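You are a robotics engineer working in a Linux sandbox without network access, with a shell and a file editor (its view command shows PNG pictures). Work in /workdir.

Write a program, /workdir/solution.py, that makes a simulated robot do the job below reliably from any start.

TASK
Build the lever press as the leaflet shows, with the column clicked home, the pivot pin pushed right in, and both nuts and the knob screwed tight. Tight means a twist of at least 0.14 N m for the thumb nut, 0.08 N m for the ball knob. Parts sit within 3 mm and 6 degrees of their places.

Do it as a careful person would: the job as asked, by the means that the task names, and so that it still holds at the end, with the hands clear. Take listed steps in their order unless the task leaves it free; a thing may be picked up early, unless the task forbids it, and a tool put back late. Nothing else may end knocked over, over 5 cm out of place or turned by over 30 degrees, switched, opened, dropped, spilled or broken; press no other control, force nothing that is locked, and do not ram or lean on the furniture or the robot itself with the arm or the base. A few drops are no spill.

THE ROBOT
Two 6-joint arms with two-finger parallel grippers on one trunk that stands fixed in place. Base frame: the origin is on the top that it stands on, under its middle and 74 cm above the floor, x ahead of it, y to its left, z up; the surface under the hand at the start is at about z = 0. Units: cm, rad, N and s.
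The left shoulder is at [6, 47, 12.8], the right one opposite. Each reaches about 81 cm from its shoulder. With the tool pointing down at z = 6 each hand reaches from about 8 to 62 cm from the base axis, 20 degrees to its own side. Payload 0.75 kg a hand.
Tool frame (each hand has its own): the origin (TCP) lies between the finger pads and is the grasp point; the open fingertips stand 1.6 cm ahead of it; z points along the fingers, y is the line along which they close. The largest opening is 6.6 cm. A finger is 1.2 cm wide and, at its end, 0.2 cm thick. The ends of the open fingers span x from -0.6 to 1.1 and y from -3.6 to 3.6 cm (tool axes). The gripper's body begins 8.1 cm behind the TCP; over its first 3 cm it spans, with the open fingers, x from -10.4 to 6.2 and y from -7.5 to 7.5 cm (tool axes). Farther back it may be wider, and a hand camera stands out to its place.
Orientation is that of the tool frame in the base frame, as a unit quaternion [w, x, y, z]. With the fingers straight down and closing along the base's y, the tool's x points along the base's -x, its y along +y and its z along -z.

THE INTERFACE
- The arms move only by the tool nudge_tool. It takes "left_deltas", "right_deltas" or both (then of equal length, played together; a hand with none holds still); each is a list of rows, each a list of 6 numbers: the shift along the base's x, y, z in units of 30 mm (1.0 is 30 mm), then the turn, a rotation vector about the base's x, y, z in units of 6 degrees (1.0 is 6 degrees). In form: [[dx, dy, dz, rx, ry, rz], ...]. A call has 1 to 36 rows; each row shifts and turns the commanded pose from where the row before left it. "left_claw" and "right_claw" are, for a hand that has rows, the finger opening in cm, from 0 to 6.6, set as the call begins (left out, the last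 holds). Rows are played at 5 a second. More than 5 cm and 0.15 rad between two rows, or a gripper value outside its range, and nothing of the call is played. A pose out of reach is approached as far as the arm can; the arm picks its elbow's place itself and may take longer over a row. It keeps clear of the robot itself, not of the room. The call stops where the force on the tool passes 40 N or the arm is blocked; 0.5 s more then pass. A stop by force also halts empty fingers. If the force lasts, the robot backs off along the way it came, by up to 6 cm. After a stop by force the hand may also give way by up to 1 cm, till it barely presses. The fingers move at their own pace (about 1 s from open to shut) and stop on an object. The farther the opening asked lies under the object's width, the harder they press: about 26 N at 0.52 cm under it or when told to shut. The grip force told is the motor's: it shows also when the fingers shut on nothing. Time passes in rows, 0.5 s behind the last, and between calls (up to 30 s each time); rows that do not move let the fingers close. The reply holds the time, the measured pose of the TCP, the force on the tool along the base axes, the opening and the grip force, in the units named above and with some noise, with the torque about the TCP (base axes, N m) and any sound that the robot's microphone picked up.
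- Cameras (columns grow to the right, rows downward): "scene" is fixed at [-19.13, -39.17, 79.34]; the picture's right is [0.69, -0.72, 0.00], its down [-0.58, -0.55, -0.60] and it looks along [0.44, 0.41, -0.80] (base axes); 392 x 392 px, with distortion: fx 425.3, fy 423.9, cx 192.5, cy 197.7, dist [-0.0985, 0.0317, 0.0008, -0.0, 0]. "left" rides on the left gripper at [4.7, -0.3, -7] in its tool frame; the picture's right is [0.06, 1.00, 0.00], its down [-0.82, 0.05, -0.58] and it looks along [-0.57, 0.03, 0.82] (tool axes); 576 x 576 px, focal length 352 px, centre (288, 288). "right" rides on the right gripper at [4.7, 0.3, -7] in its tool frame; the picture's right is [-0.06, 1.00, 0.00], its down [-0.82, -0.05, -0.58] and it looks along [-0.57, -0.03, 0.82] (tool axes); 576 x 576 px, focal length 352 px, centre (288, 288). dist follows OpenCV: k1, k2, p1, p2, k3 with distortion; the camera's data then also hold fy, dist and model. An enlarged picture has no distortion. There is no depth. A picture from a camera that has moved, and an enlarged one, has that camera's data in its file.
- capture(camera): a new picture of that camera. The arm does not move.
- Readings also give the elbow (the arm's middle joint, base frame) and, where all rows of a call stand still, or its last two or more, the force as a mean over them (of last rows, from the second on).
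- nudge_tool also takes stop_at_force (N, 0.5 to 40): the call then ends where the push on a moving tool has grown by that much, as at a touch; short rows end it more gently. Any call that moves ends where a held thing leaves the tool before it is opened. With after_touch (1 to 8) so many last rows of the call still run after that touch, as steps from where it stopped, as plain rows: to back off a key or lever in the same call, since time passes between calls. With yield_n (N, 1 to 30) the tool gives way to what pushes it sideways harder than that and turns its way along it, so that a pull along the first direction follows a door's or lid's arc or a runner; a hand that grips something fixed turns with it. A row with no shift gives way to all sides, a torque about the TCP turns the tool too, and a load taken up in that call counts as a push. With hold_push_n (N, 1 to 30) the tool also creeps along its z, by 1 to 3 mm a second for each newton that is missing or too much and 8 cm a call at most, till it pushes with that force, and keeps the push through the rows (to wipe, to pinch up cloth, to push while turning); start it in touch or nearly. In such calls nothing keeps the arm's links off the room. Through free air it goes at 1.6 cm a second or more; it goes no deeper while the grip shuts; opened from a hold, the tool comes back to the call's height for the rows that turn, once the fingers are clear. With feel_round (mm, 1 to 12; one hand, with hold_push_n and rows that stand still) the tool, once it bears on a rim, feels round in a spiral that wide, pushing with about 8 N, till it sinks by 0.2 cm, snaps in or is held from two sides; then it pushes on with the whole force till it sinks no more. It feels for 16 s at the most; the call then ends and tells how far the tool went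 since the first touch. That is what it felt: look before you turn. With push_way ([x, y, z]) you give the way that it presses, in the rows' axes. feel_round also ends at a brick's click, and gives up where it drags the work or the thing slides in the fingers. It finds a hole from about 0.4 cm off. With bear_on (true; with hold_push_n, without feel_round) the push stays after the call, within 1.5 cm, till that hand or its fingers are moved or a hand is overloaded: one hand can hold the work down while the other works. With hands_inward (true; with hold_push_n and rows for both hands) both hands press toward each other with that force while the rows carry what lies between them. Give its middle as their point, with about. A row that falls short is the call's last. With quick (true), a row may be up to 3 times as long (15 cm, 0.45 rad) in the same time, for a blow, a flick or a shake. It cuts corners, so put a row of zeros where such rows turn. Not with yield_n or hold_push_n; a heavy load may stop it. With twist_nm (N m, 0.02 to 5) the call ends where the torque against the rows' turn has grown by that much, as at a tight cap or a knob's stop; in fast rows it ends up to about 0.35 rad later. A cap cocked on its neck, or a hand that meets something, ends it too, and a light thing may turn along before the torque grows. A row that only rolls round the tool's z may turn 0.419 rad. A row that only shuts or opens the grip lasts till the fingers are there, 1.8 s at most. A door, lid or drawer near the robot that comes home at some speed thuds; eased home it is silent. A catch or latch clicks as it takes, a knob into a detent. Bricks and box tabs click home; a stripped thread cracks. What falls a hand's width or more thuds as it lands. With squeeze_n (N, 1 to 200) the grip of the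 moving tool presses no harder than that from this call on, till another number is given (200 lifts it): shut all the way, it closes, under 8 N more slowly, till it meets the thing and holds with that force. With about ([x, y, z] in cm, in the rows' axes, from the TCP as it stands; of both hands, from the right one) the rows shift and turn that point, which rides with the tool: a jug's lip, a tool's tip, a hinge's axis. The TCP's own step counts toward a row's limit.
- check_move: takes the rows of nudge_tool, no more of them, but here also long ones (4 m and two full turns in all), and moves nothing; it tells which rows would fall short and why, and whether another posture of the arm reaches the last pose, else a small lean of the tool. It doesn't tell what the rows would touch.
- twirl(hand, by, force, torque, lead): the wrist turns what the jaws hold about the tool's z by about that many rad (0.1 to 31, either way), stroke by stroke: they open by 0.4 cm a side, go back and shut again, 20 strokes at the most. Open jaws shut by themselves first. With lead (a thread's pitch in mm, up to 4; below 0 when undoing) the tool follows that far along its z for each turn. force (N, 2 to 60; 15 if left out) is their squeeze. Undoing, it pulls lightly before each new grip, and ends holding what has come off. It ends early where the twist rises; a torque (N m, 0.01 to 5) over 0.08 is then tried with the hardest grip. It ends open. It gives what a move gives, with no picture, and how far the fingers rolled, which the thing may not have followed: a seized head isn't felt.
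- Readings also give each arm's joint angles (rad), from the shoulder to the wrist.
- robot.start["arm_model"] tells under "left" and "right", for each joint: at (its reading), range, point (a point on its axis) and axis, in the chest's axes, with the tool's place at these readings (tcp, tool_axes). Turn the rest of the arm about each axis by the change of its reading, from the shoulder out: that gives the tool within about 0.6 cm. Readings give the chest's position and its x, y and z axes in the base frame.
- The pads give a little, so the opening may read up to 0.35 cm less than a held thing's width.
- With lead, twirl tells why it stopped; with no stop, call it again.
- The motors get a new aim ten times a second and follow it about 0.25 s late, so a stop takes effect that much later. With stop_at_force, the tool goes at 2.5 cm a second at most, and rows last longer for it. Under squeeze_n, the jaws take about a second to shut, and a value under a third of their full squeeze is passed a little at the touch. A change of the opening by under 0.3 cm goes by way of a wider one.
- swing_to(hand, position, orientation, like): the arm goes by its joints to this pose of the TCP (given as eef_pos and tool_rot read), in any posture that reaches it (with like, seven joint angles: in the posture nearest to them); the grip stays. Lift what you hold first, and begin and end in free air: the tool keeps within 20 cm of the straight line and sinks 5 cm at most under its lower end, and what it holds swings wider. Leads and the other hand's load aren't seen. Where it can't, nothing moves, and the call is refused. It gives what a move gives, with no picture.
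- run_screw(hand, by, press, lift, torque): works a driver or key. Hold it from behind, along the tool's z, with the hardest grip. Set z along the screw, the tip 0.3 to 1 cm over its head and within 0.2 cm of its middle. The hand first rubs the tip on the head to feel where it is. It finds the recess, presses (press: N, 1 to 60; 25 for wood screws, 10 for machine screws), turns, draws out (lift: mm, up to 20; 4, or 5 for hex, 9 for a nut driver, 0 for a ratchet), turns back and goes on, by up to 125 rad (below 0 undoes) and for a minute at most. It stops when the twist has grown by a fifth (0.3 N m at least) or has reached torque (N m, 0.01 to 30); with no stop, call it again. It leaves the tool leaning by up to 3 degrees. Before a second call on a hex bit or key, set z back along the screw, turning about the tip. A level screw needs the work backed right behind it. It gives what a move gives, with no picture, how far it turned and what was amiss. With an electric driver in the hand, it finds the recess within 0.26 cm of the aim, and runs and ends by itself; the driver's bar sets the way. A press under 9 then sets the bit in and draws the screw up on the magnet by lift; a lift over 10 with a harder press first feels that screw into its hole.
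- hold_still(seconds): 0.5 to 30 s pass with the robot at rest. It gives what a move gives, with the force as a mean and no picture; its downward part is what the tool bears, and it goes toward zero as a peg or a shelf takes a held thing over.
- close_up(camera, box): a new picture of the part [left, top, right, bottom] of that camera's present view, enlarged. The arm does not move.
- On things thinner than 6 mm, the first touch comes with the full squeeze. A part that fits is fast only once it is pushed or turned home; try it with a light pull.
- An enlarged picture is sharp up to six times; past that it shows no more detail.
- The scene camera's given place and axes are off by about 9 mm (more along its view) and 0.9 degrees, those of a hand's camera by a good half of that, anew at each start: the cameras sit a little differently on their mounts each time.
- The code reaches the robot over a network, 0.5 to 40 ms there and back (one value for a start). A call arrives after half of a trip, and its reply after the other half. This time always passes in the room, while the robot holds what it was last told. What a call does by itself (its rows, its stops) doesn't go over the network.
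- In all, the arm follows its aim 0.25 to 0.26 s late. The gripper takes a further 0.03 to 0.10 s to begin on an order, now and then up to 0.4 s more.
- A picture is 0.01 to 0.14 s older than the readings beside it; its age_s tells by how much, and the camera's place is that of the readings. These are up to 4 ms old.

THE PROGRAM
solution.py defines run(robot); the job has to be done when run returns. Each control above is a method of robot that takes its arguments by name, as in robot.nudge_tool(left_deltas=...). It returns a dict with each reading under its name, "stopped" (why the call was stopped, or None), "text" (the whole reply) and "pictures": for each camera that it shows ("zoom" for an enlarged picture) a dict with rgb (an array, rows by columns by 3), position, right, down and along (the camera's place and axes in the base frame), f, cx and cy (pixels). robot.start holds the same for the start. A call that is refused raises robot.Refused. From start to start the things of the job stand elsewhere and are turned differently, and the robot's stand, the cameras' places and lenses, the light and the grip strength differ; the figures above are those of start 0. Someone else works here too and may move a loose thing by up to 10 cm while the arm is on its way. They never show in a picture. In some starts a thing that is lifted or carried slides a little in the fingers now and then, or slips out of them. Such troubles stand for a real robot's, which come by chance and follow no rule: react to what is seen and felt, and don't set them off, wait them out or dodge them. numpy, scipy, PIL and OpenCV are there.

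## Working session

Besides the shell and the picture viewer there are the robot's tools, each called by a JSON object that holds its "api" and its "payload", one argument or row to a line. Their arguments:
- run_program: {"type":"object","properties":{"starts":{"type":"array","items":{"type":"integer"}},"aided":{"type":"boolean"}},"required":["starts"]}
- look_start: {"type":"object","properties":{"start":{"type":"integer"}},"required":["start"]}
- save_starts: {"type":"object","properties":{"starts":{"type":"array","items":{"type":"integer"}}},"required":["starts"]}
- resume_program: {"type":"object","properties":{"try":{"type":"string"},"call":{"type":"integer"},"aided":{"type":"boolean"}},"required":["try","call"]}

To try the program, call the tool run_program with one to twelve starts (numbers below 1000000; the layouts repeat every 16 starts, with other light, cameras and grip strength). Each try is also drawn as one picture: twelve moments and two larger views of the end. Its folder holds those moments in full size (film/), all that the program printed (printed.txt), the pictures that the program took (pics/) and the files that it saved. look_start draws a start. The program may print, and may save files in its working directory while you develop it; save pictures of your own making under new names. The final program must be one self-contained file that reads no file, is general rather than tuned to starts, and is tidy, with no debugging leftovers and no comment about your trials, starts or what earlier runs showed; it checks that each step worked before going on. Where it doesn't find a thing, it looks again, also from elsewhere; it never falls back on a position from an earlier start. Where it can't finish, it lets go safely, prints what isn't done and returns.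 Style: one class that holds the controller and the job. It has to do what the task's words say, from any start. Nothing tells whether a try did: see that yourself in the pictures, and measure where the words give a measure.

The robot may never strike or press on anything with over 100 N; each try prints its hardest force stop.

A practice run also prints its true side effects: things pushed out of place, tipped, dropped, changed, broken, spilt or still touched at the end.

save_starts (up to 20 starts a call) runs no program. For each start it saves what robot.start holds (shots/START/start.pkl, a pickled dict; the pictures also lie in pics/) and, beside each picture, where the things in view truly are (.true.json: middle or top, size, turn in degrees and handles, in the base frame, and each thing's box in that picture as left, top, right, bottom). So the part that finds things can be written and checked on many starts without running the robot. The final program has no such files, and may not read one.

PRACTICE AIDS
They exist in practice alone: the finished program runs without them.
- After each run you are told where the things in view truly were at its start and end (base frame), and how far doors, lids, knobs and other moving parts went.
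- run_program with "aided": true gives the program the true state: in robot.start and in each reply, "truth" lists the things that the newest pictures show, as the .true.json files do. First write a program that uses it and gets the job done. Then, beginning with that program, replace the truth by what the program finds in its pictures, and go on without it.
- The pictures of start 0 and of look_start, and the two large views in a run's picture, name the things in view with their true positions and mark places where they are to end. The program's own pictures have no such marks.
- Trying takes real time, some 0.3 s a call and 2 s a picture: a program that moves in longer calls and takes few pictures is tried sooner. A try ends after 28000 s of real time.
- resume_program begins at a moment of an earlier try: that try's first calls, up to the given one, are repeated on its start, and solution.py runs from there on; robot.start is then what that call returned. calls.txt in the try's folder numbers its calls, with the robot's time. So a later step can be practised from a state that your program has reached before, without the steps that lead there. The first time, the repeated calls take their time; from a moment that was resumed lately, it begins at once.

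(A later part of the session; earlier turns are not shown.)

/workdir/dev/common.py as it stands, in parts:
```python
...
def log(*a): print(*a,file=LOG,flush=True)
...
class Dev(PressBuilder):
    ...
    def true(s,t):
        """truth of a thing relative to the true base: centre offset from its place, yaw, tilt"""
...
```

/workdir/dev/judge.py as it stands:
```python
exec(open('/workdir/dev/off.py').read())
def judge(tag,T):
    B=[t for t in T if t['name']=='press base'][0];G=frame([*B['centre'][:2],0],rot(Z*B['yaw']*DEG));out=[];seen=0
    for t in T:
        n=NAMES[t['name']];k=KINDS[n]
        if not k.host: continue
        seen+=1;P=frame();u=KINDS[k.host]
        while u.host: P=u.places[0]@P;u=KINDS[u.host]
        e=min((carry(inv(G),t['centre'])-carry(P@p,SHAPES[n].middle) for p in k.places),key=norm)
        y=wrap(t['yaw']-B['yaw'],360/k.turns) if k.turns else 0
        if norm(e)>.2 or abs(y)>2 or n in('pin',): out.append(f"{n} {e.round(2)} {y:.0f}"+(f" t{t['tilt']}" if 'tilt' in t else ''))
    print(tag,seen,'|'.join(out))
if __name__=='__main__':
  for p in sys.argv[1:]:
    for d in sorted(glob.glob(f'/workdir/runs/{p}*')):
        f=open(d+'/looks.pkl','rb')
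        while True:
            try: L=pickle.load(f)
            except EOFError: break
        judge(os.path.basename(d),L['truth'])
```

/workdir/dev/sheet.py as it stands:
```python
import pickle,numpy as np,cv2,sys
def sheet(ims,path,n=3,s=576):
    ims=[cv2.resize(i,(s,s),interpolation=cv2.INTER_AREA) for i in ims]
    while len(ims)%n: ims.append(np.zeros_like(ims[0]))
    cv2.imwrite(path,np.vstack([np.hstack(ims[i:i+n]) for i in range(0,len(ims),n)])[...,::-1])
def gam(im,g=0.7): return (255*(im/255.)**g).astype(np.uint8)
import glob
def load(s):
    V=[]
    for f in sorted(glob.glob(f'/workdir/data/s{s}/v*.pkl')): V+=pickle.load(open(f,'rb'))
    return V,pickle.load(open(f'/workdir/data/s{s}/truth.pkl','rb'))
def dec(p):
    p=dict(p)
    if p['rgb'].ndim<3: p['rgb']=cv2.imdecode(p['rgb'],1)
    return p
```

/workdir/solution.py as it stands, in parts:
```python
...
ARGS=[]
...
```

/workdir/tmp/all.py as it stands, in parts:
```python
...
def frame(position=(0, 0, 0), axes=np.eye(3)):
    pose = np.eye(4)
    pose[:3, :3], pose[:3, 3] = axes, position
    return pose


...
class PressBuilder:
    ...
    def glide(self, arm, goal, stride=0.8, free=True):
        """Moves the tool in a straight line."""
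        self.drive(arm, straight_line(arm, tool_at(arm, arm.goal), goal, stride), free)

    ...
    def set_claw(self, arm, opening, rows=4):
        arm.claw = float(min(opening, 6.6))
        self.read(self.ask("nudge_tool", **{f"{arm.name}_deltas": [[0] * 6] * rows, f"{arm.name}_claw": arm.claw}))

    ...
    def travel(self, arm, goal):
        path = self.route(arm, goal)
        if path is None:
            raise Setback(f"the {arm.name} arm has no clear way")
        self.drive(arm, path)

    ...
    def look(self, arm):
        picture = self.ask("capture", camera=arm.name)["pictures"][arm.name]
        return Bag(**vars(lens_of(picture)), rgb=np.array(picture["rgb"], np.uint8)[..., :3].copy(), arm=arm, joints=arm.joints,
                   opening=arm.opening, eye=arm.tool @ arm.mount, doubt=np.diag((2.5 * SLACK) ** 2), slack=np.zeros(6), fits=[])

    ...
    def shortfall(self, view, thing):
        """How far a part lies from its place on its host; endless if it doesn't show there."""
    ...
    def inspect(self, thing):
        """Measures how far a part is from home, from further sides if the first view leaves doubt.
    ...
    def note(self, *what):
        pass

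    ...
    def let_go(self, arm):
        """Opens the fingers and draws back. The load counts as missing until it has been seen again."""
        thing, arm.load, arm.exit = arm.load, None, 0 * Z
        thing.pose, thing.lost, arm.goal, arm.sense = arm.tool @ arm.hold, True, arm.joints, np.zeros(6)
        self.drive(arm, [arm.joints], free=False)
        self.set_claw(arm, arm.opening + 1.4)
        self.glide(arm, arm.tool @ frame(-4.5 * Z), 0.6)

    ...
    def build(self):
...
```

```bash
cd /workdir && cat dev/l.sh dev/lg.sh dev/s.sh dev/vz.py dev/vs.py dev/off.py; for r in 32 45; do echo == $r; awk '/===== pin/{f=1} /===== knob/{f=0} f' runs/059_start$r/log.txt | grep -v '^   #' | cut -c1-190 | head -70; done
```

```text
#!/bin/bash
/workdir/dev/lg.sh "$@" | grep -v "^ #.* [0-9]* $" | grep -v "MOVED nut.* 3.1\]" | sed 's/base \[[^]]*\] [-0-9]* //g'
#!/bin/bash
# lg.sh RUN [from-regex] [to-regex]
sed -n "/${2:-.}/,${3:+/}${3:-\$}${3:+/}p" /workdir/runs/$1*/log.txt | grep -v check_move | sed "s/nudge_tool //; s/{'[a-z]*_deltas': \([0-9]*\)}/\1/; s/  */ /g; s/\[ /[/g; s/ \]/]/g" | cut -c1-${W:-330}
#!/bin/bash
for r in "$@"; do echo "## $(basename /workdir/runs/$r*)"; /workdir/dev/l.sh $r "CHECKPOINT survey" | grep -E "${G:-MOVED|SLIP|SETBACK|SLID|found|slid|stopped|thud|crack|Error|CHECKPOINT end|refused}" | cut -c1-${W:-190} | head -${N:-30}; done
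# vz.py RUN n1 n2 ... : zoomed crops of overlays round the drawn points
import sys,glob;sys.path.insert(0,'/workdir/dev')
from sheet import *
d=sorted(glob.glob(f'/workdir/runs/{sys.argv[1]}*'))[-1];L=[]
for n in sys.argv[2:]:
    im=cv2.imread(f'{d}/v{int(n):04d}.jpg')[...,::-1].astype(int)
    m=((im[...,2]>200)&(abs(im[...,0]-im[...,1])>90));ys,xs=np.nonzero(m)
    c=np.array([xs.min()+xs.max(),ys.min()+ys.max()])/2;r=max(np.ptp(xs),np.ptp(ys))*.65+15
    L.append(cv2.resize(cv2.getRectSubPix(im.astype(np.uint8),(int(2*r),)*2,tuple(c)),(480,480),interpolation=cv2.INTER_CUBIC))
sheet(L,'/workdir/tmp/a.png',min(len(L),3),480)
import sys,glob;sys.path.insert(0,'/workdir/dev')
from sheet import *
d=sorted(glob.glob(f'/workdir/runs/{sys.argv[1]}*'))[-1];lo,hi=int(sys.argv[2]),int(sys.argv[3])
F=[f for f in sorted(glob.glob(d+'/v*.jpg')) if lo<=int(f[-8:-4])<=hi]
n=int(sys.argv[4]) if len(sys.argv)>4 else min(len(F),3)
sheet([cv2.imread(f)[...,::-1] for f in F],'/workdir/tmp/a.png',n,int(sys.argv[5]) if len(sys.argv)>5 else min(576,1500//n))
import os,sys,glob,pickle,time
os.environ['OMP_NUM_THREADS']=os.environ['OPENBLAS_NUM_THREADS']='1'
sys.path.insert(0,'/workdir/dev')
from sheet import sheet,gam,dec
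SRC=''.join(open(f).read() for f in sorted(glob.glob('/workdir/src/*.py')))+'\n'+open('/workdir/dev/tr.py').read()
open('/workdir/tmp/all.py','w').write(SRC);exec(compile(SRC,'/workdir/tmp/all.py','exec'))
np.set_printoptions(precision=2,suppress=True,linewidth=200)
def offline(s):
    D=pickle.load(open(f'/workdir/data/sv/{s}.pkl','rb'))
    R=Bag(start=pickle.load(open(f'/workdir/shots/{s%16}/start.pkl','rb')));b=PressBuilder(R);V=[]
    for d in D:
        R.capture=lambda camera:dict(text='',pictures={camera:dec(d['pic'])})
        b.read(d['st']);V.append(b.look(b.arms[d['h']=='right']))
    return b,V,all_truth(D)
def err(t,T,G):
    e=min((twist_of(inv(p)@G@t.pose) for n,p in T if n==t.name),key=lambda e:norm(e[:2]),default=np.full(6,np.nan))
    return norm(e[:2]),wrap(e[5],2*PI/t.kind.turns)/DEG if t.kind.turns else 0
def solved(s):
    b,V,T=offline(s);it=iter(V);b.look=lambda a:next(it);b.drive=b.aim_at=lambda *a,**k:None;b.survey();return b,V,T
def ck(run,tag):
    import __main__;cwd=os.getcwd();os.chdir('/workdir/tmp');exec(open('/workdir/dev/common.py').read(),vars(__main__));os.chdir(cwd)
    b=__main__.Dev(Bag(start=None,Refused=KeyError),run,tag);b.allowed=b.set_claw=lambda *a,**k:True;return b
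def looks(run):
    import json
    d=glob.glob(f'/workdir/runs/{run}*')[0];L=[]
    with open(d+'/looks.pkl','rb') as f:
        while True:
            try: L.append(pickle.load(f))
            except EOFError: break
    F=sorted((f for f in glob.glob(d+'/pics/*.png') if not os.path.basename(f).startswith('000')),key=lambda f:int(os.path.basename(f).split('_')[0]))
    for l,f in zip(L,F): l['f']=f;assert l['h'] in f
    return d,L
def relook(b,l):
    import json
    p=json.load(open(l['f'][:-3]+'json'));p['rgb']=cv2.imread(l['f'])[...,::-1].copy();old=b.robot
    b.robot=Bag(capture=lambda camera:dict(text='',pictures={camera:p}));b.read(l['st']);v=PressBuilder.look(b,b.arms[l['h']=='right']);b.robot=old;v.n=l['n'];return v
def resurvey(run,note=None):
    d,L=looks(run);b=PressBuilder(Bag(start=pickle.load(open(d+'/start.pkl','rb')),Refused=KeyError));it=iter(L);V=[]
    def look(a): V.append(relook(b,next(it)));return V[-1]
    b.look=look;b.drive=b.aim_at=lambda *a,**k:None;b.allowed=b.set_claw=lambda *a,**k:True
    if note: b.note=note
    b.survey();return b,V,all_truth(L[:len(V)]+[b.robot.start])
== 32
   ===== pin right 3.2 (0, 8) False False
  fit#1159 pin  0.62 len 20 [-0.04  0.02 -0.03] [-0.13 -0.25  1.16]
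  fit#1162 pin  0.73 len 19 [-0.01  0.04  0.04] [0.03 0.04 0.38]
  fit#1164 pin  0.68 len 18 [-0.   -0.01 -0.  ] [-0.25  0.06  0.01]
   took [ 0.03 -0.04 -0.2 ] 1.86
  fit#1167 pin held 0.72 len 15 [ 0.01 -0.04 -0.01] [1.75 0.11 0.3 ]
  fit#1170 pin held 0.58 len 14 [0.04 0.07 0.12] [-1.1   0.41 -0.28]
  fit#1170 head  0.85 len 38 [-0.   -0.03  0.08] [-0.22  1.   -0.16]
  fit#1173 pin held 0.58 len 14 [-0.  0. -0.] [-0.08 -0.05 -0.05]
  fit#1173 head  0.82 len 25 [0.   0.   0.02] [-0.07 -0.05  0.04]
   settled [ 2.82 -2.03  0.05] TRUE [ 0.18 -3.51  0.2 ] yaw -1 tilt 88 z [16.8, 19.5] base [24.0, 0.3] 55 0
   entered [ 1.95 -1.37 -0.02] TRUE [ 0.15 -2.43  0.1 ] yaw -1 tilt 88 z [16.7, 19.4] base [24.0, 0.3] 55 0
   entered [ 1.95 -1.37 -0.02] TRUE [ 0.15 -2.43  0.1 ] yaw -1 tilt 88 z [16.7, 19.4] base [24.0, 0.3] 55 0
  fit#1179 pin held 0.51 len 12 [ 0.01  0.03 -0.05] [-1.17  0.13 -0.07]
   entered [ 1.92 -1.34 -0.14] TRUE [ 0.15 -2.43  0.1 ] yaw -1 tilt 88 z [16.7, 19.4] base [24.0, 0.3] 55 0
  fit#1181 head  0.81 len 25 [-0.12 -0.    0.09] [-0.1  1.1  0.3]
  fit#1181 pin held 0.52 len 18 [ 0.02 -1.74  0.08] [ 0.52 -1.01  0.77]
   push [1.34 1.33 1.93] TRUE [ 0.19 -1.43  0.  ] yaw -2 tilt 88 z [16.7, 19.4] base [24.0, 0.3] 55 0
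  fit#1183 head  0.82 len 28 [-0.08 -0.01  0.1 ] [-0.21  1.09 -0.09]
  fit#1183 pin held 0.50 len 16 [ 0.01 -1.73  0.05] [-0.2  -0.91  1.15]
   push [0.34 0.63 1.23] TRUE [ 0.17 -0.71  0.  ] yaw -2 tilt 88 z [16.6, 19.4] base [24.0, 0.3] 55 0
  fit#1185 head  0.79 len 28 [-0.07 -0.03  0.13] [-0.59  1.09 -0.13]
  fit#1185 pin held 0.50 len 19 [ 0.01 -2.65  0.09] [ 2.65 -0.26  1.73]
   push [-0.5   0.29  0.89] TRUE [ 0.16 -0.35  0.  ] yaw -2 tilt 88 z [16.6, 19.4] base [24.0, 0.3] 55 0
  fit#1187 head  0.79 len 30 [-0.07 -0.06  0.14] [-0.84  1.   -0.12]
  fit#1187 pin held 0.49 len 9 [-0.07 -0.08  0.16] [-1.15  0.   -0.75]
   push [0.49 0.26 0.39] TRUE [ 0.16 -0.35  0.  ] yaw 0 tilt 89 z [16.7, 19.3] base [24.0, 0.3] 55 0
  fit#1189 head  0.78 len 29 [-0.09 -0.11  0.16] [-0.94  1.02  0.2 ]
  fit#1189 pin held 0.54 len 19 [-0.01 -2.73  0.2 ] [ 3.64 -0.42  0.9 ]
   push [-0.5   0.24  0.84] TRUE [ 0.24 -0.29  0.  ] yaw -1 tilt 88 z [16.7, 19.4] base [24.0, 0.3] 55 0
  fit#1191 head  0.79 len 30 [-0.09 -0.04  0.15] [-0.97  1.02 -0.12]
  fit#1191 pin held 0.45 len 9 [-0.07 -0.08  0.15] [-1.15 -0.17 -0.72]
   push [0.44 0.24 0.37] TRUE [ 0.24 -0.29  0.  ] yaw 0 tilt 89 z [16.7, 19.4] base [24.0, 0.3] 55 0
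  fit#1193 head  0.77 len 29 [-0.07 -0.09  0.15] [-1.02  0.98 -0.05]
  fit#1193 pin held 0.52 len 19 [-0.01 -2.74  0.18] [ 3.6  -0.02  1.16]
   push [-0.5   0.23  0.83] TRUE [ 0.24 -0.29  0.1 ] yaw -1 tilt 88 z [16.7, 19.4] base [24.0, 0.3] 55 0
  fit#1195 head  0.80 len 30 [-0.07 -0.08  0.14] [-1.05  1.01  0.1 ]
  fit#1195 pin held 0.46 len 9 [-0.12 -0.08  0.15] [-1.58 -0.86 -0.33]
   push [0.43 0.23 0.36] TRUE [ 0.24 -0.29  0.  ] yaw 0 tilt 89 z [16.7, 19.4] base [24.0, 0.3] 55 0
  fit#1197 head  0.77 len 29 [-0.08 -0.07  0.16] [-0.98  1.05 -0.06]
  fit#1197 pin held 0.53 len 19 [-0.01 -2.72  0.17] [ 3.84 -0.46  1.02]
   push [-0.5   0.22  0.82] TRUE [ 0.24 -0.29  0.1 ] yaw -1 tilt 88 z [16.7, 19.4] base [24.0, 0.3] 55 0
  fit#1199 head  0.81 len 29 [-0.09 -0.07  0.15] [-1.08  1.01 -0.01]
  fit#1199 pin held 0.48 len 9 [ 0.   -0.06  0.13] [-1.67  0.53 -0.15]
   push [0.42 0.21 0.34] TRUE [ 0.24 -0.29  0.  ] yaw 0 tilt 89 z [16.7, 19.4] base [24.0, 0.3] 55 0
  fit#1201 head  0.79 len 29 [-0.07 -0.09  0.15] [-0.99  1.05 -0.02]
  fit#1201 pin held 0.49 len 19 [-0.01 -2.74  0.17] [ 2.73 -0.77  1.74]
   push [-0.5   0.22  0.82] TRUE [ 0.24 -0.29  0.1 ] yaw -1 tilt 88 z [16.7, 19.4] base [24.0, 0.3] 55 0
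  fit#1203 head  0.80 len 29 [-0.08 -0.07  0.14] [-1.04  1.06  0.09]
  fit#1203 pin held 0.46 len 16 [-0.04 -1.97  0.16] [-1.03 -0.01  0.46]
   push [0.42 0.2  0.8 ] TRUE [ 0.24 -0.29  0.  ] yaw 0 tilt 89 z [16.7, 19.4] base [24.0, 0.3] 55 0
  fit#1210 head  0.79 len 51 [-0.09 -0.08  0.12] [-0.71  0.76  0.02]
  fit#1210 pin  0.50 len 13 [-0.01 -0.4  -0.05] [ 1.96 -0.61  0.77]
  fit#1214 head  0.82 len 32 [-0.   -0.    0.13] [-0.83  0.93 -0.12]
  fit#1214 pin  0.61 len 12 [-0.01 -0.42 -0.01] [ 0.35 -0.11 -0.18]
   gap [0.4  0.42] TRUE [ 0.16 -0.35  0.  ] yaw 0 tilt 91 z [16.7, 19.3] base [24.0, 0.3] 55 0
   SETBACK the pin is not home
   ===== pin right 5.4 (0, 16) False True
  fit#1225 pin  0.62 len 14 [ 1.42 -0.95 -0.03] [-0.01 -0.28  2.15]
  fit#1228 pin  0.35 len 16 [-0.04 -0.05 -0.01] [-0.01  0.11  0.18]
  fit#1228 head  0.65 len 22 [-0.11 -0.1   0.12] [-0.87  1.08  0.25]
   SETBACK the pin is not where it was
   examined base 0.7 [23.97  0.37  1.9 ] [0. 0. 1.]
  fit#1254 base  0.68 len 49 [ 0.21 -0.18 -0.1 ] [ 0.72 -0.72  0.78]
  fit#1254 base  0.75 len 80 [-0.11 -0.08  0.03] [-0.23 -0.27  0.21]
  fit#1254 base  0.74 len 94 [-0.   -0.08 -0.03] [-0.3   0.17  0.06]
   found base 0.7 [23.97  0.37  1.9 ] [0. 0. 1.]
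   found truly [24.0, 0.3, 1.9] yaw 55.0 tilt 0 believed tilt 0
  fit#1257 head  0.74 len 61 [-0.02 -0.06 -0.03] [-0.28  0.9   0.45]
  fit#1257 pin  0.45 len 9 [-0.05 -0.06  0.04] [-0.64 -0.12 -1.17]
== 45
   ===== pin right 2.8 (0, 16) False False
  fit#768 pin  0.70 len 18 [ 0.01  0.03 -0.02] [-0.07  0.03  0.03]
  fit#771 pin  0.72 len 20 [-0.02  0.02  0.01] [0.1  0.01 0.12]
  fit#775 pin  0.73 len 19 [0.01 0.02 0.  ] [ 0.09 -0.07 -0.18]
   took [-0.04  0.03 -0.08] 1.85
  fit#778 pin held 0.74 len 16 [ 0.   -0.08  0.11] [ 0.58 -0.19 -0.19]
  fit#783 pin held 0.62 len 16 [-0.03  0.01 -0.08] [-0.03 -1.39 -0.89]
  fit#783 head  0.72 len 37 [ 0.02 -0.1   0.21] [ 0.28  1.   -0.43]
  fit#786 pin held 0.71 len 16 [-0.   -0.    0.01] [ 0.17 -0.04  0.01]
  fit#786 head  0.77 len 31 [-0.05 -0.01 -0.04] [-0.17  0.38  0.3 ]
   settled [ 3.16 -1.49  0.  ] TRUE [ 0.17 -3.56  0.  ] yaw 1 tilt 89 z [17.0, 18.9] base [15.8, 0.7] 64 0
   entered [ 2.2  -0.98  0.04] TRUE [ 0.18 -2.44  0.  ] yaw 1 tilt 89 z [17.0, 19.0] base [15.8, 0.7] 64 0
   entered [ 2.2  -0.98  0.04] TRUE [ 0.18 -2.44  0.  ] yaw 1 tilt 89 z [17.0, 19.0] base [15.8, 0.7] 64 0
  fit#788 pin held 0.70 len 13 [ 0.   -0.    0.01] [-0.19  0.02 -0.24]
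   entered [ 2.21 -0.96  0.04] TRUE [ 0.18 -2.44  0.  ] yaw 1 tilt 89 z [17.0, 19.0] base [15.8, 0.7] 64 0
  fit#790 head  0.73 len 17 [0.01 0.21 0.03] [ 0.64  0.39 -0.32]
  fit#790 pin held 0.73 len 12 [ 0.01  0.01 -0.08] [-0.28 -1.76 -0.38]
   push [1.41 1.45 1.54] TRUE [ 0.19 -1.54  0.  ] yaw 1 tilt 89 z [17.0, 19.0] base [15.8, 0.7] 64 0
  fit#792 head  0.69 len 10 [ 0.01 -0.04  0.07] [ 0.31  0.24 -0.02]
  fit#792 pin held 0.77 len 10 [-0.  0. -0.] [-0.24 -2.31  0.52]
   push [0.41 0.47 0.53] TRUE [ 0.16 -0.56  0.  ] yaw 1 tilt 89 z [17.0, 19.0] base [15.8, 0.7] 64 0
  fit#794 head  0.64 len 11 [-0.06  0.09  0.08] [0.18 0.29 0.17]
  fit#794 pin held 0.77 len 10 [ 0.  0. -0.] [-0.22 -2.52  0.6 ]
   push [-0.5   0.38  0.53] TRUE [ 0.2  -0.43  0.  ] yaw 1 tilt 88 z [17.0, 19.0] base [15.8, 0.7] 64 0
  fit#796 head  0.65 len 11 [-0.01  0.06  0.06] [-0.    0.27 -0.11]
  fit#796 pin held 0.75 len 10 [ 0.    0.01 -0.03] [-0.49 -2.29  0.39]
   push [0.13 0.31 0.52] TRUE [ 0.16 -0.34  0.  ] yaw 2 tilt 89 z [17.0, 19.0] base [15.8, 0.7] 64 0
  fit#798 head  0.78 len 11 [-0.01  0.04  0.05] [0.07 0.33 0.  ]
  fit#798 pin held 0.74 len 10 [ 0.    0.01 -0.06] [-0.47 -2.33  0.4 ]
   push [-0.5   0.29  0.53] TRUE [ 0.16 -0.34  0.  ] yaw 1 tilt 88 z [17.0, 19.0] base [15.8, 0.7] 64 0
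  fit#800 head  0.70 len 11 [ 0.   -0.06  0.07] [-0.25  0.11 -0.21]
  fit#800 pin held 0.77 len 10 [ 0.01  0.   -0.02] [-0.5  -2.72  0.14]
   push [0.13 0.28 0.49] TRUE [ 0.16 -0.34  0.1 ] yaw 2 tilt 88 z [17.1, 19.0] base [15.8, 0.7] 64 0
  fit#802 head  0.68 len 11 [-0.03  0.05  0.06] [0.04 0.3  0.24]
  fit#802 pin held 0.76 len 10 [ 0.01  0.01 -0.05] [-0.43 -2.76  0.5 ]
   push [-0.5   0.27  0.52] TRUE [ 0.16 -0.34  0.  ] yaw 1 tilt 88 z [17.0, 19.1] base [15.8, 0.7] 64 0
  fit#804 head  0.69 len 11 [-0.02 -0.06  0.07] [-0.26  0.16 -0.03]
  fit#804 pin held 0.78 len 10 [ 0.01  0.   -0.02] [-0.49 -2.76  0.23]
   push [0.12 0.27 0.49] TRUE [ 0.16 -0.34  0.  ] yaw 2 tilt 88 z [17.0, 19.1] base [15.8, 0.7] 64 0
  fit#806 head  0.67 len 10 [-0.03  0.04  0.06] [ 0.05  0.31 -0.05]
  fit#806 pin held 0.77 len 10 [ 0.01  0.01 -0.04] [-0.52 -2.78  0.38]
   push [-0.5   0.28  0.52] TRUE [ 0.16 -0.34  0.  ] yaw 1 tilt 88 z [17.0, 19.1] base [15.8, 0.7] 64 0
  fit#808 head  0.75 len 11 [ 0.01 -0.08  0.09] [-0.56  0.07 -0.46]
  fit#808 pin held 0.79 len 10 [ 0.    0.   -0.02] [-0.55 -2.7   0.22]
   push [0.12 0.25 0.48] TRUE [ 0.16 -0.34  0.1 ] yaw 2 tilt 88 z [17.0, 19.1] base [15.8, 0.7] 64 0
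  fit#810 head  0.69 len 11 [-0.01  0.03  0.06] [-0.01  0.2   0.6 ]
  fit#810 pin held 0.77 len 10 [ 0.    0.01 -0.04] [-0.56 -2.66  0.5 ]
   push [-0.5   0.25  0.51] TRUE [ 0.16 -0.34  0.1 ] yaw 2 tilt 88 z [17.0, 19.1] base [15.8, 0.7] 64 0
  fit#812 head  0.72 len 11 [-0.02 -0.04  0.08] [-0.39  0.13 -0.46]
  fit#812 pin held 0.77 len 10 [ 0.    0.01 -0.03] [-0.64 -2.55  0.16]
   push [0.11 0.23 0.47] TRUE [ 0.16 -0.34  0.1 ] yaw 2 tilt 88 z [17.0, 19.1] base [15.8, 0.7] 64 0
  fit#819 head  0.80 len 52 [-0.16 -0.21  0.22] [-0.52  0.47  0.8 ]
  fit#819 pin  0.67 len 14 [ 0.01 -0.45 -0.04] [ 1.09 -0.58  1.85]
  fit#822 head  0.82 len 33 [0.05 0.02 0.14] [-0.64  0.99 -0.05]
  fit#822 pin  0.75 len 14 [ 0.03 -0.49 -0.03] [ 1.19 -1.61  0.52]
   gap [0.45 0.49] TRUE [ 0.16 -0.34  0.  ] yaw 1 tilt 90 z [17.0, 18.9] base [15.8, 0.7] 64 0
   SETBACK the pin is not home
   ===== pin right 4.1 (0, 8) False True
  fit#832 pin  0.68 len 14 [0.   0.02 0.06] [ 0.13 -0.57 -0.22]
  fit#835 pin  0.72 len 14 [ 0.02 -0.03  0.05] [ 0.13 -0.08  0.22]
  fit#839 pin  0.66 len 13 [-0.01 -0.    0.02] [ 0.2  -0.12  0.11]
   took [-0.01 -0.03  0.27] 1.84
  fit#842 head  0.78 len 27 [-0.14 -0.12  0.16] [-1.01  0.71  0.12]
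  fit#842 pin held 0.72 len 10 [-0.02 -0.   -0.14] [-2.51  0.84 -0.4 ]
   push [-0.5   0.05  0.12] TRUE [ 0.12 -0.02  0.1 ] yaw 0 tilt 87 z [17.0, 19.2] base [15.8, 0.7] 64 0
  fit#844 head  0.79 len 27 [-0.04 -0.06  0.17] [-0.98  0.82 -0.07]
  fit#844 pin held 0.73 len 10 [-0.02 -0.   -0.14] [-2.38  0.62 -0.31]
   push [-0.75  0.01  0.1 ] TRUE [ 0.12 -0.02  0.1 ] yaw 0 tilt 87 z [17.0, 19.1] base [15.8, 0.7] 64 0
  fit#851 head  0.80 len 53 [-0.1  -0.1   0.23] [-0.57  0.44 -0.13]
  fit#851 pin  0.76 len 13 [ 0.01 -0.09 -0.  ] [1.67 1.21 0.9 ]
```

```bash
cd /workdir && python3 dev/vs.py 059_start45 792 796 3 500 && cp tmp/a.png tmp/b.png && python3 dev/vz.py 059_start45 819 822 851 && dev/lg.sh 059_start45 "#789 " "#813 " | grep '^ #' | head -20
```

```text
 #789 r t=999 5 [17.99 -4.23 18.91] F [-2.2 -21.9 -7.4] w 1.86 33 
 #791 r t=1001 6 [17.13 -3.81 18.9] F [-2. -23.4 -7.2] w 1.86 33 
 #793 r t=1002 5 [17.02 -3.81 18.94] F [3.2 -23.7 -6.4] w 1.86 33 
 #795 r t=1006 17 [16.97 -3.77 18.96] F [3.1 -11.9 -7.2] w 1.86 33 
 #797 r t=1008 4 [16.95 -3.75 18.98] F [0.4 -27.8 -7.8] w 1.86 33 
 #799 r t=1012 17 [16.95 -3.74 18.98] F [3.8 -0.1 -0.3] w 1.86 33 
 #801 r t=1014 4 [16.94 -3.73 18.99] F [1.1 -29.1 -8.4] w 1.86 33 
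 #803 r t=1018 17 [16.94 -3.73 18.98] F [5.5 -0.4 0.7] w 1.86 33 
 #805 r t=1019 4 [16.94 -3.74 18.98] F [2.2 -26.6 -7.1] w 1.86 33 
 #807 r t=1024 17 [16.92 -3.73 18.99] F [6.6 1.1 1.3] w 1.86 33 
 #809 r t=1025 4 [16.92 -3.73 18.99] F [1.7 -25.7 -7.] w 1.86 33 
 #811 r t=1029 17 [16.9 -3.73 18.99] F [4.2 -8.7 -5.] w 1.86 33 
 #813 r t=1030 2 [16.97 -3.74 18.97] F [0.5 2.7 -2.1] w 1.86 32 
```

View /workdir/tmp/b.png

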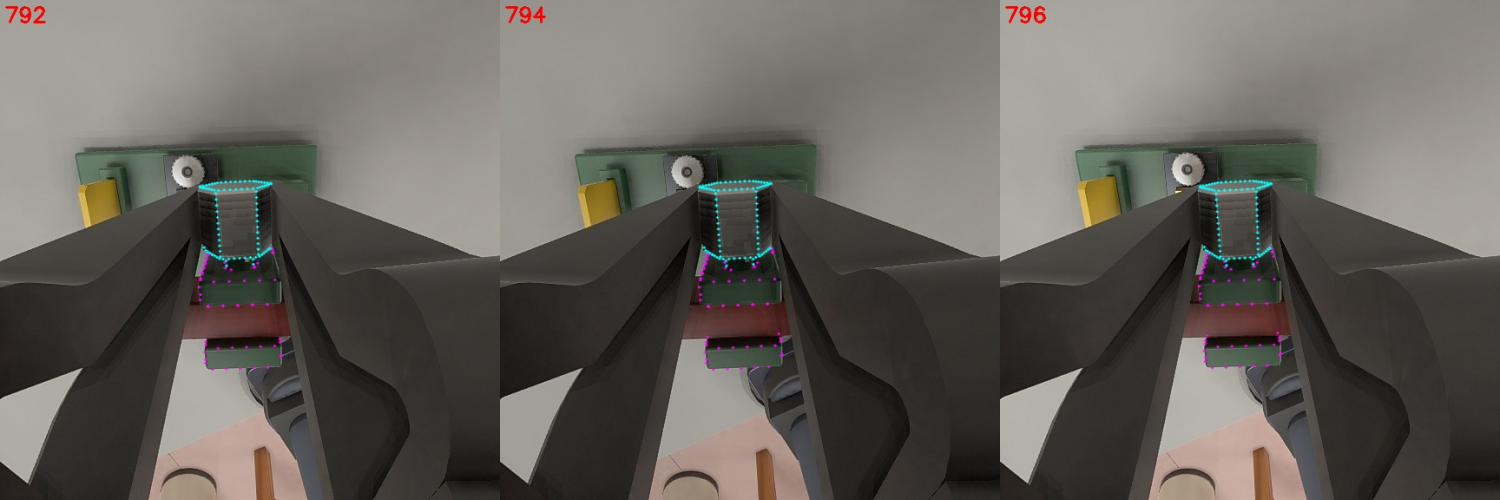

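View /workdir/tmp/a.png

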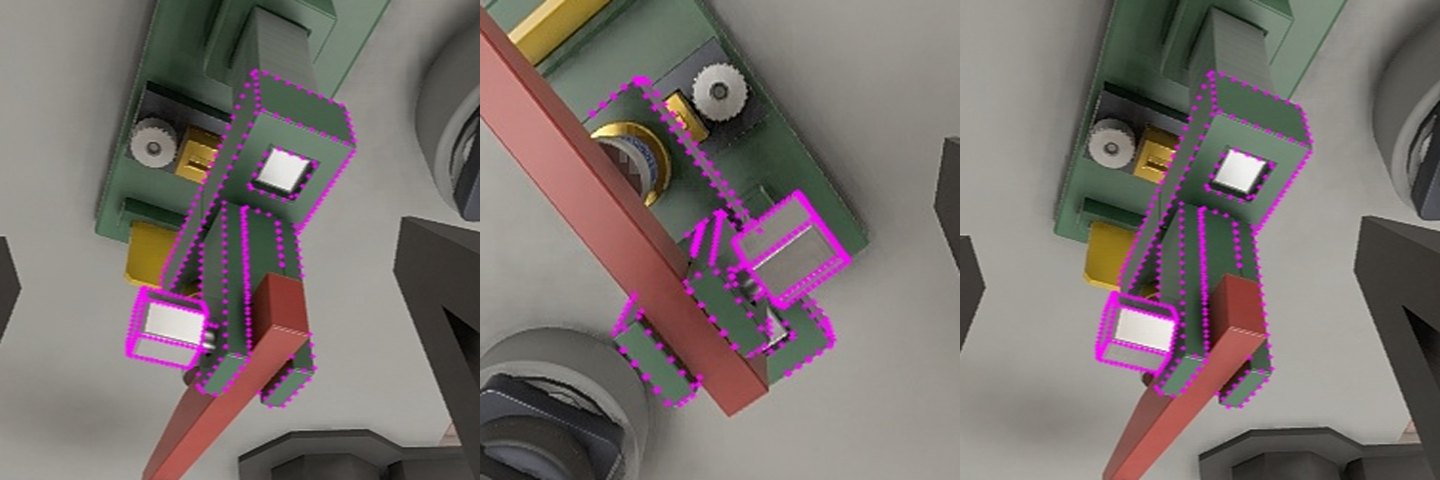

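```bash
cd /workdir && ls runs/059_start37 | grep -v '^v\|^ck' ; python3 dev/judge.py 059; for d in runs/059_*; do echo "$(basename $d) $(awk '/===== pin/{f=1} f' $d/log.txt | grep -E '^   (push|gap)' | sed -E 's/ +/ /g; s/\[ /[/g; s/ \]/]/g' | awk '{ if ($1=="push") printf "p%s ", $4; else printf "G%s%s ", $2, ($3=="TRUE"?"":","$3)}' | tr -d '[]' | cut -c1-260)"; done; grep -h "heard" runs/059_*/log.txt | sed 's/.*heard/heard/' | sort | uniq -c
```

```text
calls.txt
film
film.png
log.txt
looks.pkl
pics
printed.txt
solution.py
start.pkl
059_start32 13 lever [ 0.25  0.14 -0.1 ] 0 t2|pin [ 0.22 -0.43  0.  ] 1 t92|knob [ 0.2   0.16 -0.25] 0 t2
059_start33 13 lever [ 0.22 -0.05 -0.1 ] -1 t1|pin [ 0.17 -0.04 -0.1 ] 0 t92|spring [ 0.21 -0.01 -0.1 ] 0 t1|knob [ 0.21 -0.06 -0.25] 0 t1
059_start35 13 pin [ 0.09 -0.05  0.  ] 0 t91|knob [ 0.08 -0.21 -0.25] 0 t2
059_start37 13 spring [-0.   0.2 -0.1] 0 t2|pin [ 0.18  0.1  -0.  ] 0 t91|knob [ 0.21 -0.05 -0.25] 0 t2|lever [ 0.2   0.05 -0.1 ] -1 t2
059_start38 13 spring [ 0.17  0.07 -0.1 ] 0 t1|lever [ 0.3   0.04 -0.1 ] 0 t2|knob [ 0.22  0.04 -0.25] 0 t2|pin [ 0.19 -0.09 -0.  ] 0 t91
059_start40 13 spring [ 0.21  0.04 -0.1 ] 0 t1|lever [ 0.2  -0.01 -0.1 ] -1 t2|pin [0.22 0.02 0.  ] 1 t91|knob [ 0.23 -0.14 -0.25] 0 t2
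059_start41 13 pin [ 0.07 -0.04  0.  ] 0 t92|knob [ 0.21  0.08 -0.25] 0 t2
059_start42 13 knob [ 0.11 -0.18 -0.25] 0 t1|pin [ 0.15  0.01 -0.  ] -1 t92
059_start45 13 lever [ 0.21  0.03 -0.1 ] 0 t1|pin [ 0.16 -0.11  0.  ] 0 t91|knob [ 0.19  0.11 -0.25] 0 t1
059_start46 13 lever [ 0.2  -0.09 -0.1 ] -1 t1|pin [ 0.19 -0.06  0.  ] 0 t92|knob [ 0.22 -0.16 -0.25] 0 t1
059_start47 13 lever [ 0.22 -0.05 -0.1 ] 0 t2|pin [ 0.17 -0.02  0.  ] 0 t92|knob [ 0.19 -0.02 -0.25] 0 t2
059_start32 p1.93 p1.23 p0.89 p0.39 p0.84 p0.37 p0.83 p0.36 p0.82 p0.34 p0.82 p0.8 G0.4,0.42 G0.06 G0.05 G0.07 
059_start33 p1.36 p0.26 p0.02 p0.02 G0.01 G0.06 G0.06 
059_start35 p1.5 p0.49 p0.15 p0.14 G0.07 G0.02 G0.12 
059_start37 p1.32 p0.37 p0.02 p0.02 G0.21,0.17 p0.02 p0.09 G0.16 G0.12 G0.21,0.24 p0.09 p0.1 G0.07 
059_start38 p1.37 p0.39 p0.08 p0.06 G0.06 G0.02 G0.18,0.08 
059_start40 p2.37 p0.93 p0.14 p0.01 p0.02 G0.03 G0.06 G0.01 
059_start41 p1.23 p0.2 p0.11 p0.05 G0.02 G0.38,0.12 G0.01 
059_start42 p1.35 p0.34 p0.02 p0.03 G0.02 G0.29,0.15 G0. 
059_start45 p1.54 p0.53 p0.53 p0.52 p0.53 p0.49 p0.52 p0.49 p0.52 p0.48 p0.51 p0.47 G0.45,0.49 p0.12 p0.1 G0.09 G0.03 G0.13 
059_start46 p1.4 p0.6 p0.24 p0.22 p0. p0. p0.02 G0.06 G0.1 G0.03 
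059_start47 p1.41 p0.31 p0.04 p0.04 G0.05 G0.09 G0.05 
     11 heard: snap
```

```bash
cd /workdir && cat > dev/pp.py <<'EOF'
class Stop(Exception): pass
class T(Dev):
    def push(self, arm, thing, home):
        way=self.named['head'].pose[:3,:3]@Y
        def go(aim,home=home):
            self.glide(arm, frame(-aim * way) @ home, 0.25, free=False)
            thing.gap=self.shortfall(self.look(arm), thing)
            self.note('push',np.array([aim,(home - arm.tool)[:3, 3] @ way,thing.gap]),self.true(thing))
        for aim in (1.4,.4,-.5): go(aim)
        if ARGS[1]=='hard':
            for aim in (-.75,-1,-1.25,-1.5,-1,-.5,0): go(aim)
        self.let_go(arm);self.inspect(thing)
        if ARGS[1]=='tamp':
            self.set_claw(arm,0.6);tip=frame(-1.15*way)@home
            self.travel(arm,frame(-1.5*way+3*Z)@tip);self.glide(arm,frame(-1.5*way)@tip,.4)
            for aim in (.8,.5,.25,0,-.25,-.5,-.75,-1,-1.25,-.5,0,1): go(aim,tip)
            self.glide(arm,frame(4*Z)@arm.tool);self.inspect(thing)
        raise Stop
def run(robot):
    b=T(robot,*ARGS[0].split(':'))
    try: b.build()
    except Stop: pass
    except Exception: log(traceback.format_exc());print('CRASH')
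EOF
grep CHECKPOINT runs/059_start45/log.txt runs/059_start32/log.txt runs/059_start37/log.txt | grep -E "lever|pin|knob"; python3 build.py pp 059_start45:lever tamp
```

```text
runs/059_start45/log.txt:CHECKPOINT lever real 1059 cpu 110 759
runs/059_start45/log.txt:CHECKPOINT pin real 1173 cpu 116 851
runs/059_start45/log.txt:CHECKPOINT knob real 1307 cpu 119 980
runs/059_start32/log.txt:CHECKPOINT lever real 1118 cpu 90 1103
runs/059_start32/log.txt:CHECKPOINT knob real 1376 cpu 102 1415
runs/059_start37/log.txt:CHECKPOINT lever real 1294 cpu 130 1215
runs/059_start37/log.txt:CHECKPOINT pin real 1349 cpu 134 1296
runs/059_start37/log.txt:CHECKPOINT knob real 1496 cpu 140 1461
runs/059_start37/log.txt:CHECKPOINT pin real 1518 cpu 143 1496
```

{"api": "resume_program", "payload": {
  "try": "059_start45",
  "call": 759,
  "aided": true
}}

```text
start 45: the program ran to its end; ended at 1057 s after 84 calls; force stops 0; side effects: none; picture: runs/060_start45/film.png
truly, at the start (base frame, cm): press base middle [25.4, 3.1, 1.9], turned 92.0 degrees; die plate middle [42.0, 10.6, 0.5], turned -156.0 degrees; brass nest middle [33.3, 33.2, 1.2], turned 108.0 degrees; press head middle [51.7, 37.5, 4.4], turned 79.0 degrees; guide bush middle [28.5, -47.0, 1.9], turned -72.0 degrees; return spring middle [14.6, -25.9, 1.1], turned 69.0 degrees; steel ram middle [36.6, -8.4, 5.2], turned -76.0 degrees; finger guard middle [37.9, -13.5, 3.4], turned -76.0 degrees; red lever middle [26.2, -15.3, 1.6], turned 130.0 degrees; pivot pin middle [35.3, -32.8, 0.9], turned -107.0 degrees; thumb nut middle [34.0, 19.2, 0.7], turned -39.0 degrees; thumb nut middle [19.2, 38.6, 0.7], turned -96.0 degrees; square column middle [54.8, 23.5, 5.6], turned -99.0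 degrees; ball knob middle [28.1, -37.1, 1.4], turned -53.0 degrees; wooden holder middle [37.3, -10.9, 1.5], turned -76.0 degrees; leaflet middle [59.0, -1.6, 13.3], turned -94.0 degrees
truly, at the end (base frame, cm): press base middle [15.8, 0.7, 1.9], turned 64.0 degrees; die plate middle [16.0, 1.1, 1.9], turned -116.0 degrees; brass nest middle [16.0, 1.2, 2.6], turned 64.0 degrees; press head middle [14.6, -1.7, 14.8], turned 64.0 degrees; guide bush middle [16.0, 1.2, 12.2], turned 174.0 degrees; steel ram middle [16.0, 1.2, 11.9], turned -55.0 degrees; finger guard middle [18.6, 6.4, 4.4], turned -116.0 degrees; red lever middle [16.2, 1.8, 18.3], turned 64.0 degrees; pivot pin middle [15.0, -2.4, 18.0], turned 64.0 degrees; thumb nut middle [13.2, 2.5, 3.1], turned -100.0 degrees; thumb nut middle [18.9, -0.3, 3.1], turned -165.0 degrees; square column middle [13.2, -4.7, 7.0], turned -116.0 degrees; ball knob middle [28.1, -37.1, 1.4], turned -53.0 degrees; wooden holder middle [37.2, -11.1, 1.5], turned -75.0 degrees
```

```bash
cd /workdir && dev/lg.sh 060 | grep -E "push|gap|Error|SETB|stopped|heard" | cut -c1-150 | head -40; python3 build.py pp 059_start45:lever hard
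```

```text
 push [1.4 1.52 1.58] TRUE [0.19 -1.54 0.] yaw 1 tilt 89 z [17.0, 18.9] base [15.8, 0.7] 64 0
 push [0.4 0.48 0.45] TRUE [0.16 -0.56 0.] yaw 2 tilt 89 z [17.0, 18.9] base [15.8, 0.7] 64 0
 push [-0.5 0.21 0.33] TRUE [0.16 -0.34 0.] yaw 1 tilt 89 z [17.0, 19.0] base [15.8, 0.7] 64 0
 gap [0.28 0.32] TRUE [0.16 -0.34 0.] yaw 1 tilt 91 z [17.0, 18.9] base [15.8, 0.7] 64 0
 push [0.8 0.79 2.65] TRUE [0.12 -0.02 0.] yaw 1 tilt 91 z [17.0, 18.9] base [15.8, 0.7] 64 0
 push [0.5 0.72 2.64] TRUE [0.12 -0.02 -0.1] yaw 1 tilt 90 z [17.0, 18.8] base [15.8, 0.7] 64 0
 push [0.25 0.66 2.6] TRUE [0.12 -0.02 0.] yaw 1 tilt 89 z [17.0, 18.9] base [15.8, 0.7] 64 0
 push [0. 0.61 2.67] TRUE [0.16 0.11 0.] yaw 1 tilt 89 z [17.0, 18.9] base [15.8, 0.7] 64 0
 push [-0.25 0.57 2.57] TRUE [0.16 0.11 0.] yaw 1 tilt 89 z [17.0, 18.9] base [15.8, 0.7] 64 0
 push [-0.5 0.56 2.66] TRUE [0.16 0.11 0.] yaw 0 tilt 89 z [17.0, 18.9] base [15.8, 0.7] 64 0
 push [-0.75 0.43 2.75] TRUE [0.12 0.2 0.] yaw 0 tilt 88 z [17.0, 19.0] base [15.8, 0.7] 64 0
 push [-1. 0.18 2.86] TRUE [0.12 0.42 0.1] yaw 0 tilt 88 z [17.1, 19.1] base [15.8, 0.7] 64 1
 push [-1.25 -0.01 2.97] TRUE [0.12 0.65 0.1] yaw 0 tilt 87 z [17.1, 19.2] base [15.8, 0.7] 64 2
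 push [-0.5 0.48 2.55] TRUE [0.12 0.2 0.] yaw 0 tilt 88 z [17.0, 19.0] base [15.8, 0.7] 64 0
 push [0. 0.53 2.55] TRUE [0.16 0.11 0.] yaw 1 tilt 89 z [17.0, 19.0] base [15.8, 0.7] 64 0
 push [1. 0.98 2.87] TRUE [0.16 0.11 0.] yaw 0 tilt 91 z [17.1, 18.9] base [15.8, 0.7] 64 0
 gap [0.08] TRUE [0.16 0.11 0.] yaw 0 tilt 91 z [17.1, 18.9] base [15.8, 0.7] 64 0
```

{"api": "resume_program", "payload": {
  "try": "059_start45",
  "call": 759,
  "aided": true
}}

```text
start 45: the program ran to its end; ended at 1025 s after 58 calls; force stops 0; side effects: none; picture: runs/061_start45/film.png
truly, at the start (base frame, cm): press base middle [25.4, 3.1, 1.9], turned 92.0 degrees; die plate middle [42.0, 10.6, 0.5], turned -156.0 degrees; brass nest middle [33.3, 33.2, 1.2], turned 108.0 degrees; press head middle [51.7, 37.5, 4.4], turned 79.0 degrees; guide bush middle [28.5, -47.0, 1.9], turned -72.0 degrees; return spring middle [14.6, -25.9, 1.1], turned 69.0 degrees; steel ram middle [36.6, -8.4, 5.2], turned -76.0 degrees; finger guard middle [37.9, -13.5, 3.4], turned -76.0 degrees; red lever middle [26.2, -15.3, 1.6], turned 130.0 degrees; pivot pin middle [35.3, -32.8, 0.9], turned -107.0 degrees; thumb nut middle [34.0, 19.2, 0.7], turned -39.0 degrees; thumb nut middle [19.2, 38.6, 0.7], turned -96.0 degrees; square column middle [54.8, 23.5, 5.6], turned -99.0 degrees; ball knob middle [28.1, -37.1, 1.4], turned -53.0 degrees; wooden holder middle [37.3, -10.9, 1.5], turned -76.0 degrees; leaflet middle [59.0, -1.6, 13.3], turned -94.0 degrees
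truly, at the end (base frame, cm): press base middle [15.8, 0.7, 1.9], turned 64.0 degrees; die plate middle [16.0, 1.1, 1.9], turned -116.0 degrees; brass nest middle [16.0, 1.2, 2.6], turned 64.0 degrees; press head middle [14.6, -1.7, 14.8], turned 64.0 degrees; guide bush middle [16.0, 1.2, 12.1], turned 174.0 degrees; steel ram middle [16.0, 1.2, 11.9], turned -55.0 degrees; finger guard middle [18.6, 6.4, 4.4], turned -116.0 degrees; red lever middle [16.3, 1.7, 18.3], turned 64.0 degrees; pivot pin middle [15.2, -2.5, 18.0], turned 64.0 degrees; thumb nut middle [13.2, 2.5, 3.1], turned -100.0 degrees; thumb nut middle [18.9, -0.3, 3.1], turned -165.0 degrees; square column middle [13.2, -4.7, 7.0], turned -116.0 degrees; ball knob middle [28.1, -37.1, 1.4], turned -53.0 degrees; wooden holder middle [37.2, -11.1, 1.5], turned -75.0 degrees
```

```bash
cd /workdir && dev/lg.sh 061 | grep -E "push|gap|Error|SETB|stopped|heard" | cut -c1-150 | head -40
```

```text
 push [1.4 1.35 1.41] TRUE [0.24 -1.41 0.] yaw 1 tilt 89 z [17.1, 18.9] base [15.8, 0.7] 64 0
 push [0.4 0.41 0.44] TRUE [0.11 -0.47 0.] yaw 0 tilt 89 z [17.1, 18.9] base [15.8, 0.7] 64 0
 push [-0.5 0. 0.05] TRUE [0.12 -0.02 0.] yaw 0 tilt 89 z [17.0, 18.9] base [15.8, 0.7] 64 0
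 push [-0.75 -0.04 0.04] TRUE [0.12 -0.02 0.] yaw 0 tilt 89 z [17.0, 18.9] base [15.8, 0.7] 64 0
 push [-1. -0.11 0.03] TRUE [0.16 0.11 0.] yaw 0 tilt 88 z [17.0, 19.0] base [15.8, 0.7] 64 0
 push [-1.25 -0.27 0.01] TRUE [0.12 0.2 0.] yaw 0 tilt 88 z [17.1, 19.0] base [15.8, 0.7] 64 0
 push [-1.5 -0.47 0.1] TRUE [0.12 0.42 0.1] yaw 0 tilt 88 z [17.1, 19.1] base [15.8, 0.7] 64 1
 push [-1. -0.17 0.] TRUE [0.16 0.11 0.] yaw 0 tilt 88 z [17.0, 19.0] base [15.8, 0.7] 64 0
 push [-0.5 -0.16 0.05] TRUE [0.16 0.11 0.] yaw 0 tilt 89 z [17.1, 18.9] base [15.8, 0.7] 64 0
 push [0. 0. 0.06] TRUE [0.12 -0.02 0.] yaw 1 tilt 89 z [17.1, 18.9] base [15.8, 0.7] 64 0
 gap [0.06] TRUE [0.16 -0.11 0.] yaw 0 tilt 91 z [17.0, 18.9] base [15.8, 0.7] 64 0
```

```bash
cd /workdir
cat dev/ed.py; dev/lg.sh 059_start37 "#455 " "#480 " | cut -c1-200 | head -70
```

```text
def sub(f,a,b,n=1):
    f=f if '/' in f else __import__('glob').glob(f'/workdir/src/{f}*')[0]
    s=open(f).read(); assert s.count(a)>=1,(f,a); assert n==0 or s.count(a)==1,('many',f,a); open(f,'w').write(s.replace(a,b))
def meth(f,name,new):
    """replace a whole method/function"""
    import re
    f=__import__('glob').glob(f'/workdir/src/{f}*')[0];s=open(f).read()
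    m=re.search(r'^( *)def '+name+r'\(.*\n(?:(?:\1 +.*)?\n)*',s,re.M);assert m,name
    old=m.group(0);tail=old[len(old.rstrip('\n')):]
    open(f,'w').write(s[:m.start()]+(new.strip('\n')+tail if new else '')+s[m.end():])
 #455 l t=627 19 [21.26 -0.24 3.94] F [-2.2 10.8 -0.2] w 2.07 26 
 #456 l t=628 2 [21.23 -0.15 3.92] F [-3. 9.3 -0.9] w 3.12 0 
 #457 l t=632 19 [21.14 -0.18 3.87] F [2. -4.3 2.3] w 3.12 0 
 #458 l t=634 2 [21.16 -0.2 3.86] F [3.1 -11.1 5.] w 2.14 26 
 #459 l t=638 19 [21.2 -0.15 3.8] F [-3. 8.8 -0.1] w 2.13 26 
 #460 l t=639 2 [21.11 -0.18 3.8] F [-1.8 4.4 -0.5] w 3.12 0 
 #461 l t=643 19 [21.1 -0.18 3.78] F [2.8 -9.2 3.6] w 3.12 0 
 #462 l t=644 2 [21.16 -0.16 3.78] F [-4.1 11.3 -0.3] w 2.11 26 
 #463 l t=649 19 [21.2 -0.12 3.71] F [-1.7 7.2 0.4] w 2.1 26 
 #464 l t=650 2 [21.14 0.01 3.74] F [0.5 -4.2 1.7] w 3.11 0 
 #465 l t=654 19 [21.16 -0.11 3.69] F [1.2 -5.9 1.6] w 3.11 0 
 #466 l t=655 2 [21.16 -0.14 3.68] F [1.8 -3.7 3.8] w 2.11 25 
 #467 l t=660 19 [21.19 -0.12 3.65] F [3.5 -12.6 5.4] w 2.1 26 
 #468 l t=661 2 [21.15 -0.15 3.65] F [-0.3 2.5 -0.2] w 3.09 0 
 #469 l t=665 19 [21.11 -0.1 3.68] F [2.2 -6.1 1.8] w 3.09 0 
 #470 l t=666 2 [21.17 -0.11 3.68] F [0.1 -1.4 0.6] w 2.14 26 
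 #471 l t=670 19 [21.18 -0.11 3.65] F [-0.9 1.5 -0.3] w 2.13 26 
 #472 l t=672 2 [21.06 -0.06 3.47] F [2.8 -11.1 2.2] w 3.08 0 
 MOVED base #472..473 [19.3 -1.8 1.9] 132.0 -> [20.7 0.5 1.9] 137.0 tilt 0 tools [21. 1. 4.] [22. -38. 27.]
 MOVED plate #472..473 [19. -1.5 1.9] -48.0 -> [20.4 0.9 1.9] -43.0 tilt 0 tools [21. 1. 4.] [22. -38. 27.]
 #473 l t=676 19 [21.02 -0.18 3.73] F [0.5 -4.8 2.4] w 3.11 0 
 #474 l t=677 2 [21.24 -0.13 3.63] F [-0.7 2.7 -0.5] w 0.0 20 
 SETBACK the nut has left its stud
 #475 swing_to l t=678 {} [21.23 -0.11 3.63] F [-2.2 5.9 -1.1] w 0.0 19 
 #476 l t=679 4 [21.23 -0.11 3.64] F [-2.3 6.4 -1.5] w 0.0 20 
 #477 l t=680 2 [21.23 -0.11 3.64] F [-1.2 4.6 -0.7] w 0.0 19 
 #478 l t=682 4 [21.24 -0.12 3.64] F [2.9 -9.1 3.5] w 1.43 0 
 #479 l t=684 9 [21.21 -0.01 7.85] F [-0.2 0. -7.5] w 1.43 0 
 #480 swing_to r t=685 {} [22.09 -38.48 26.9] F [-0.4 -0.4 0.3] w 6.6 0 
```

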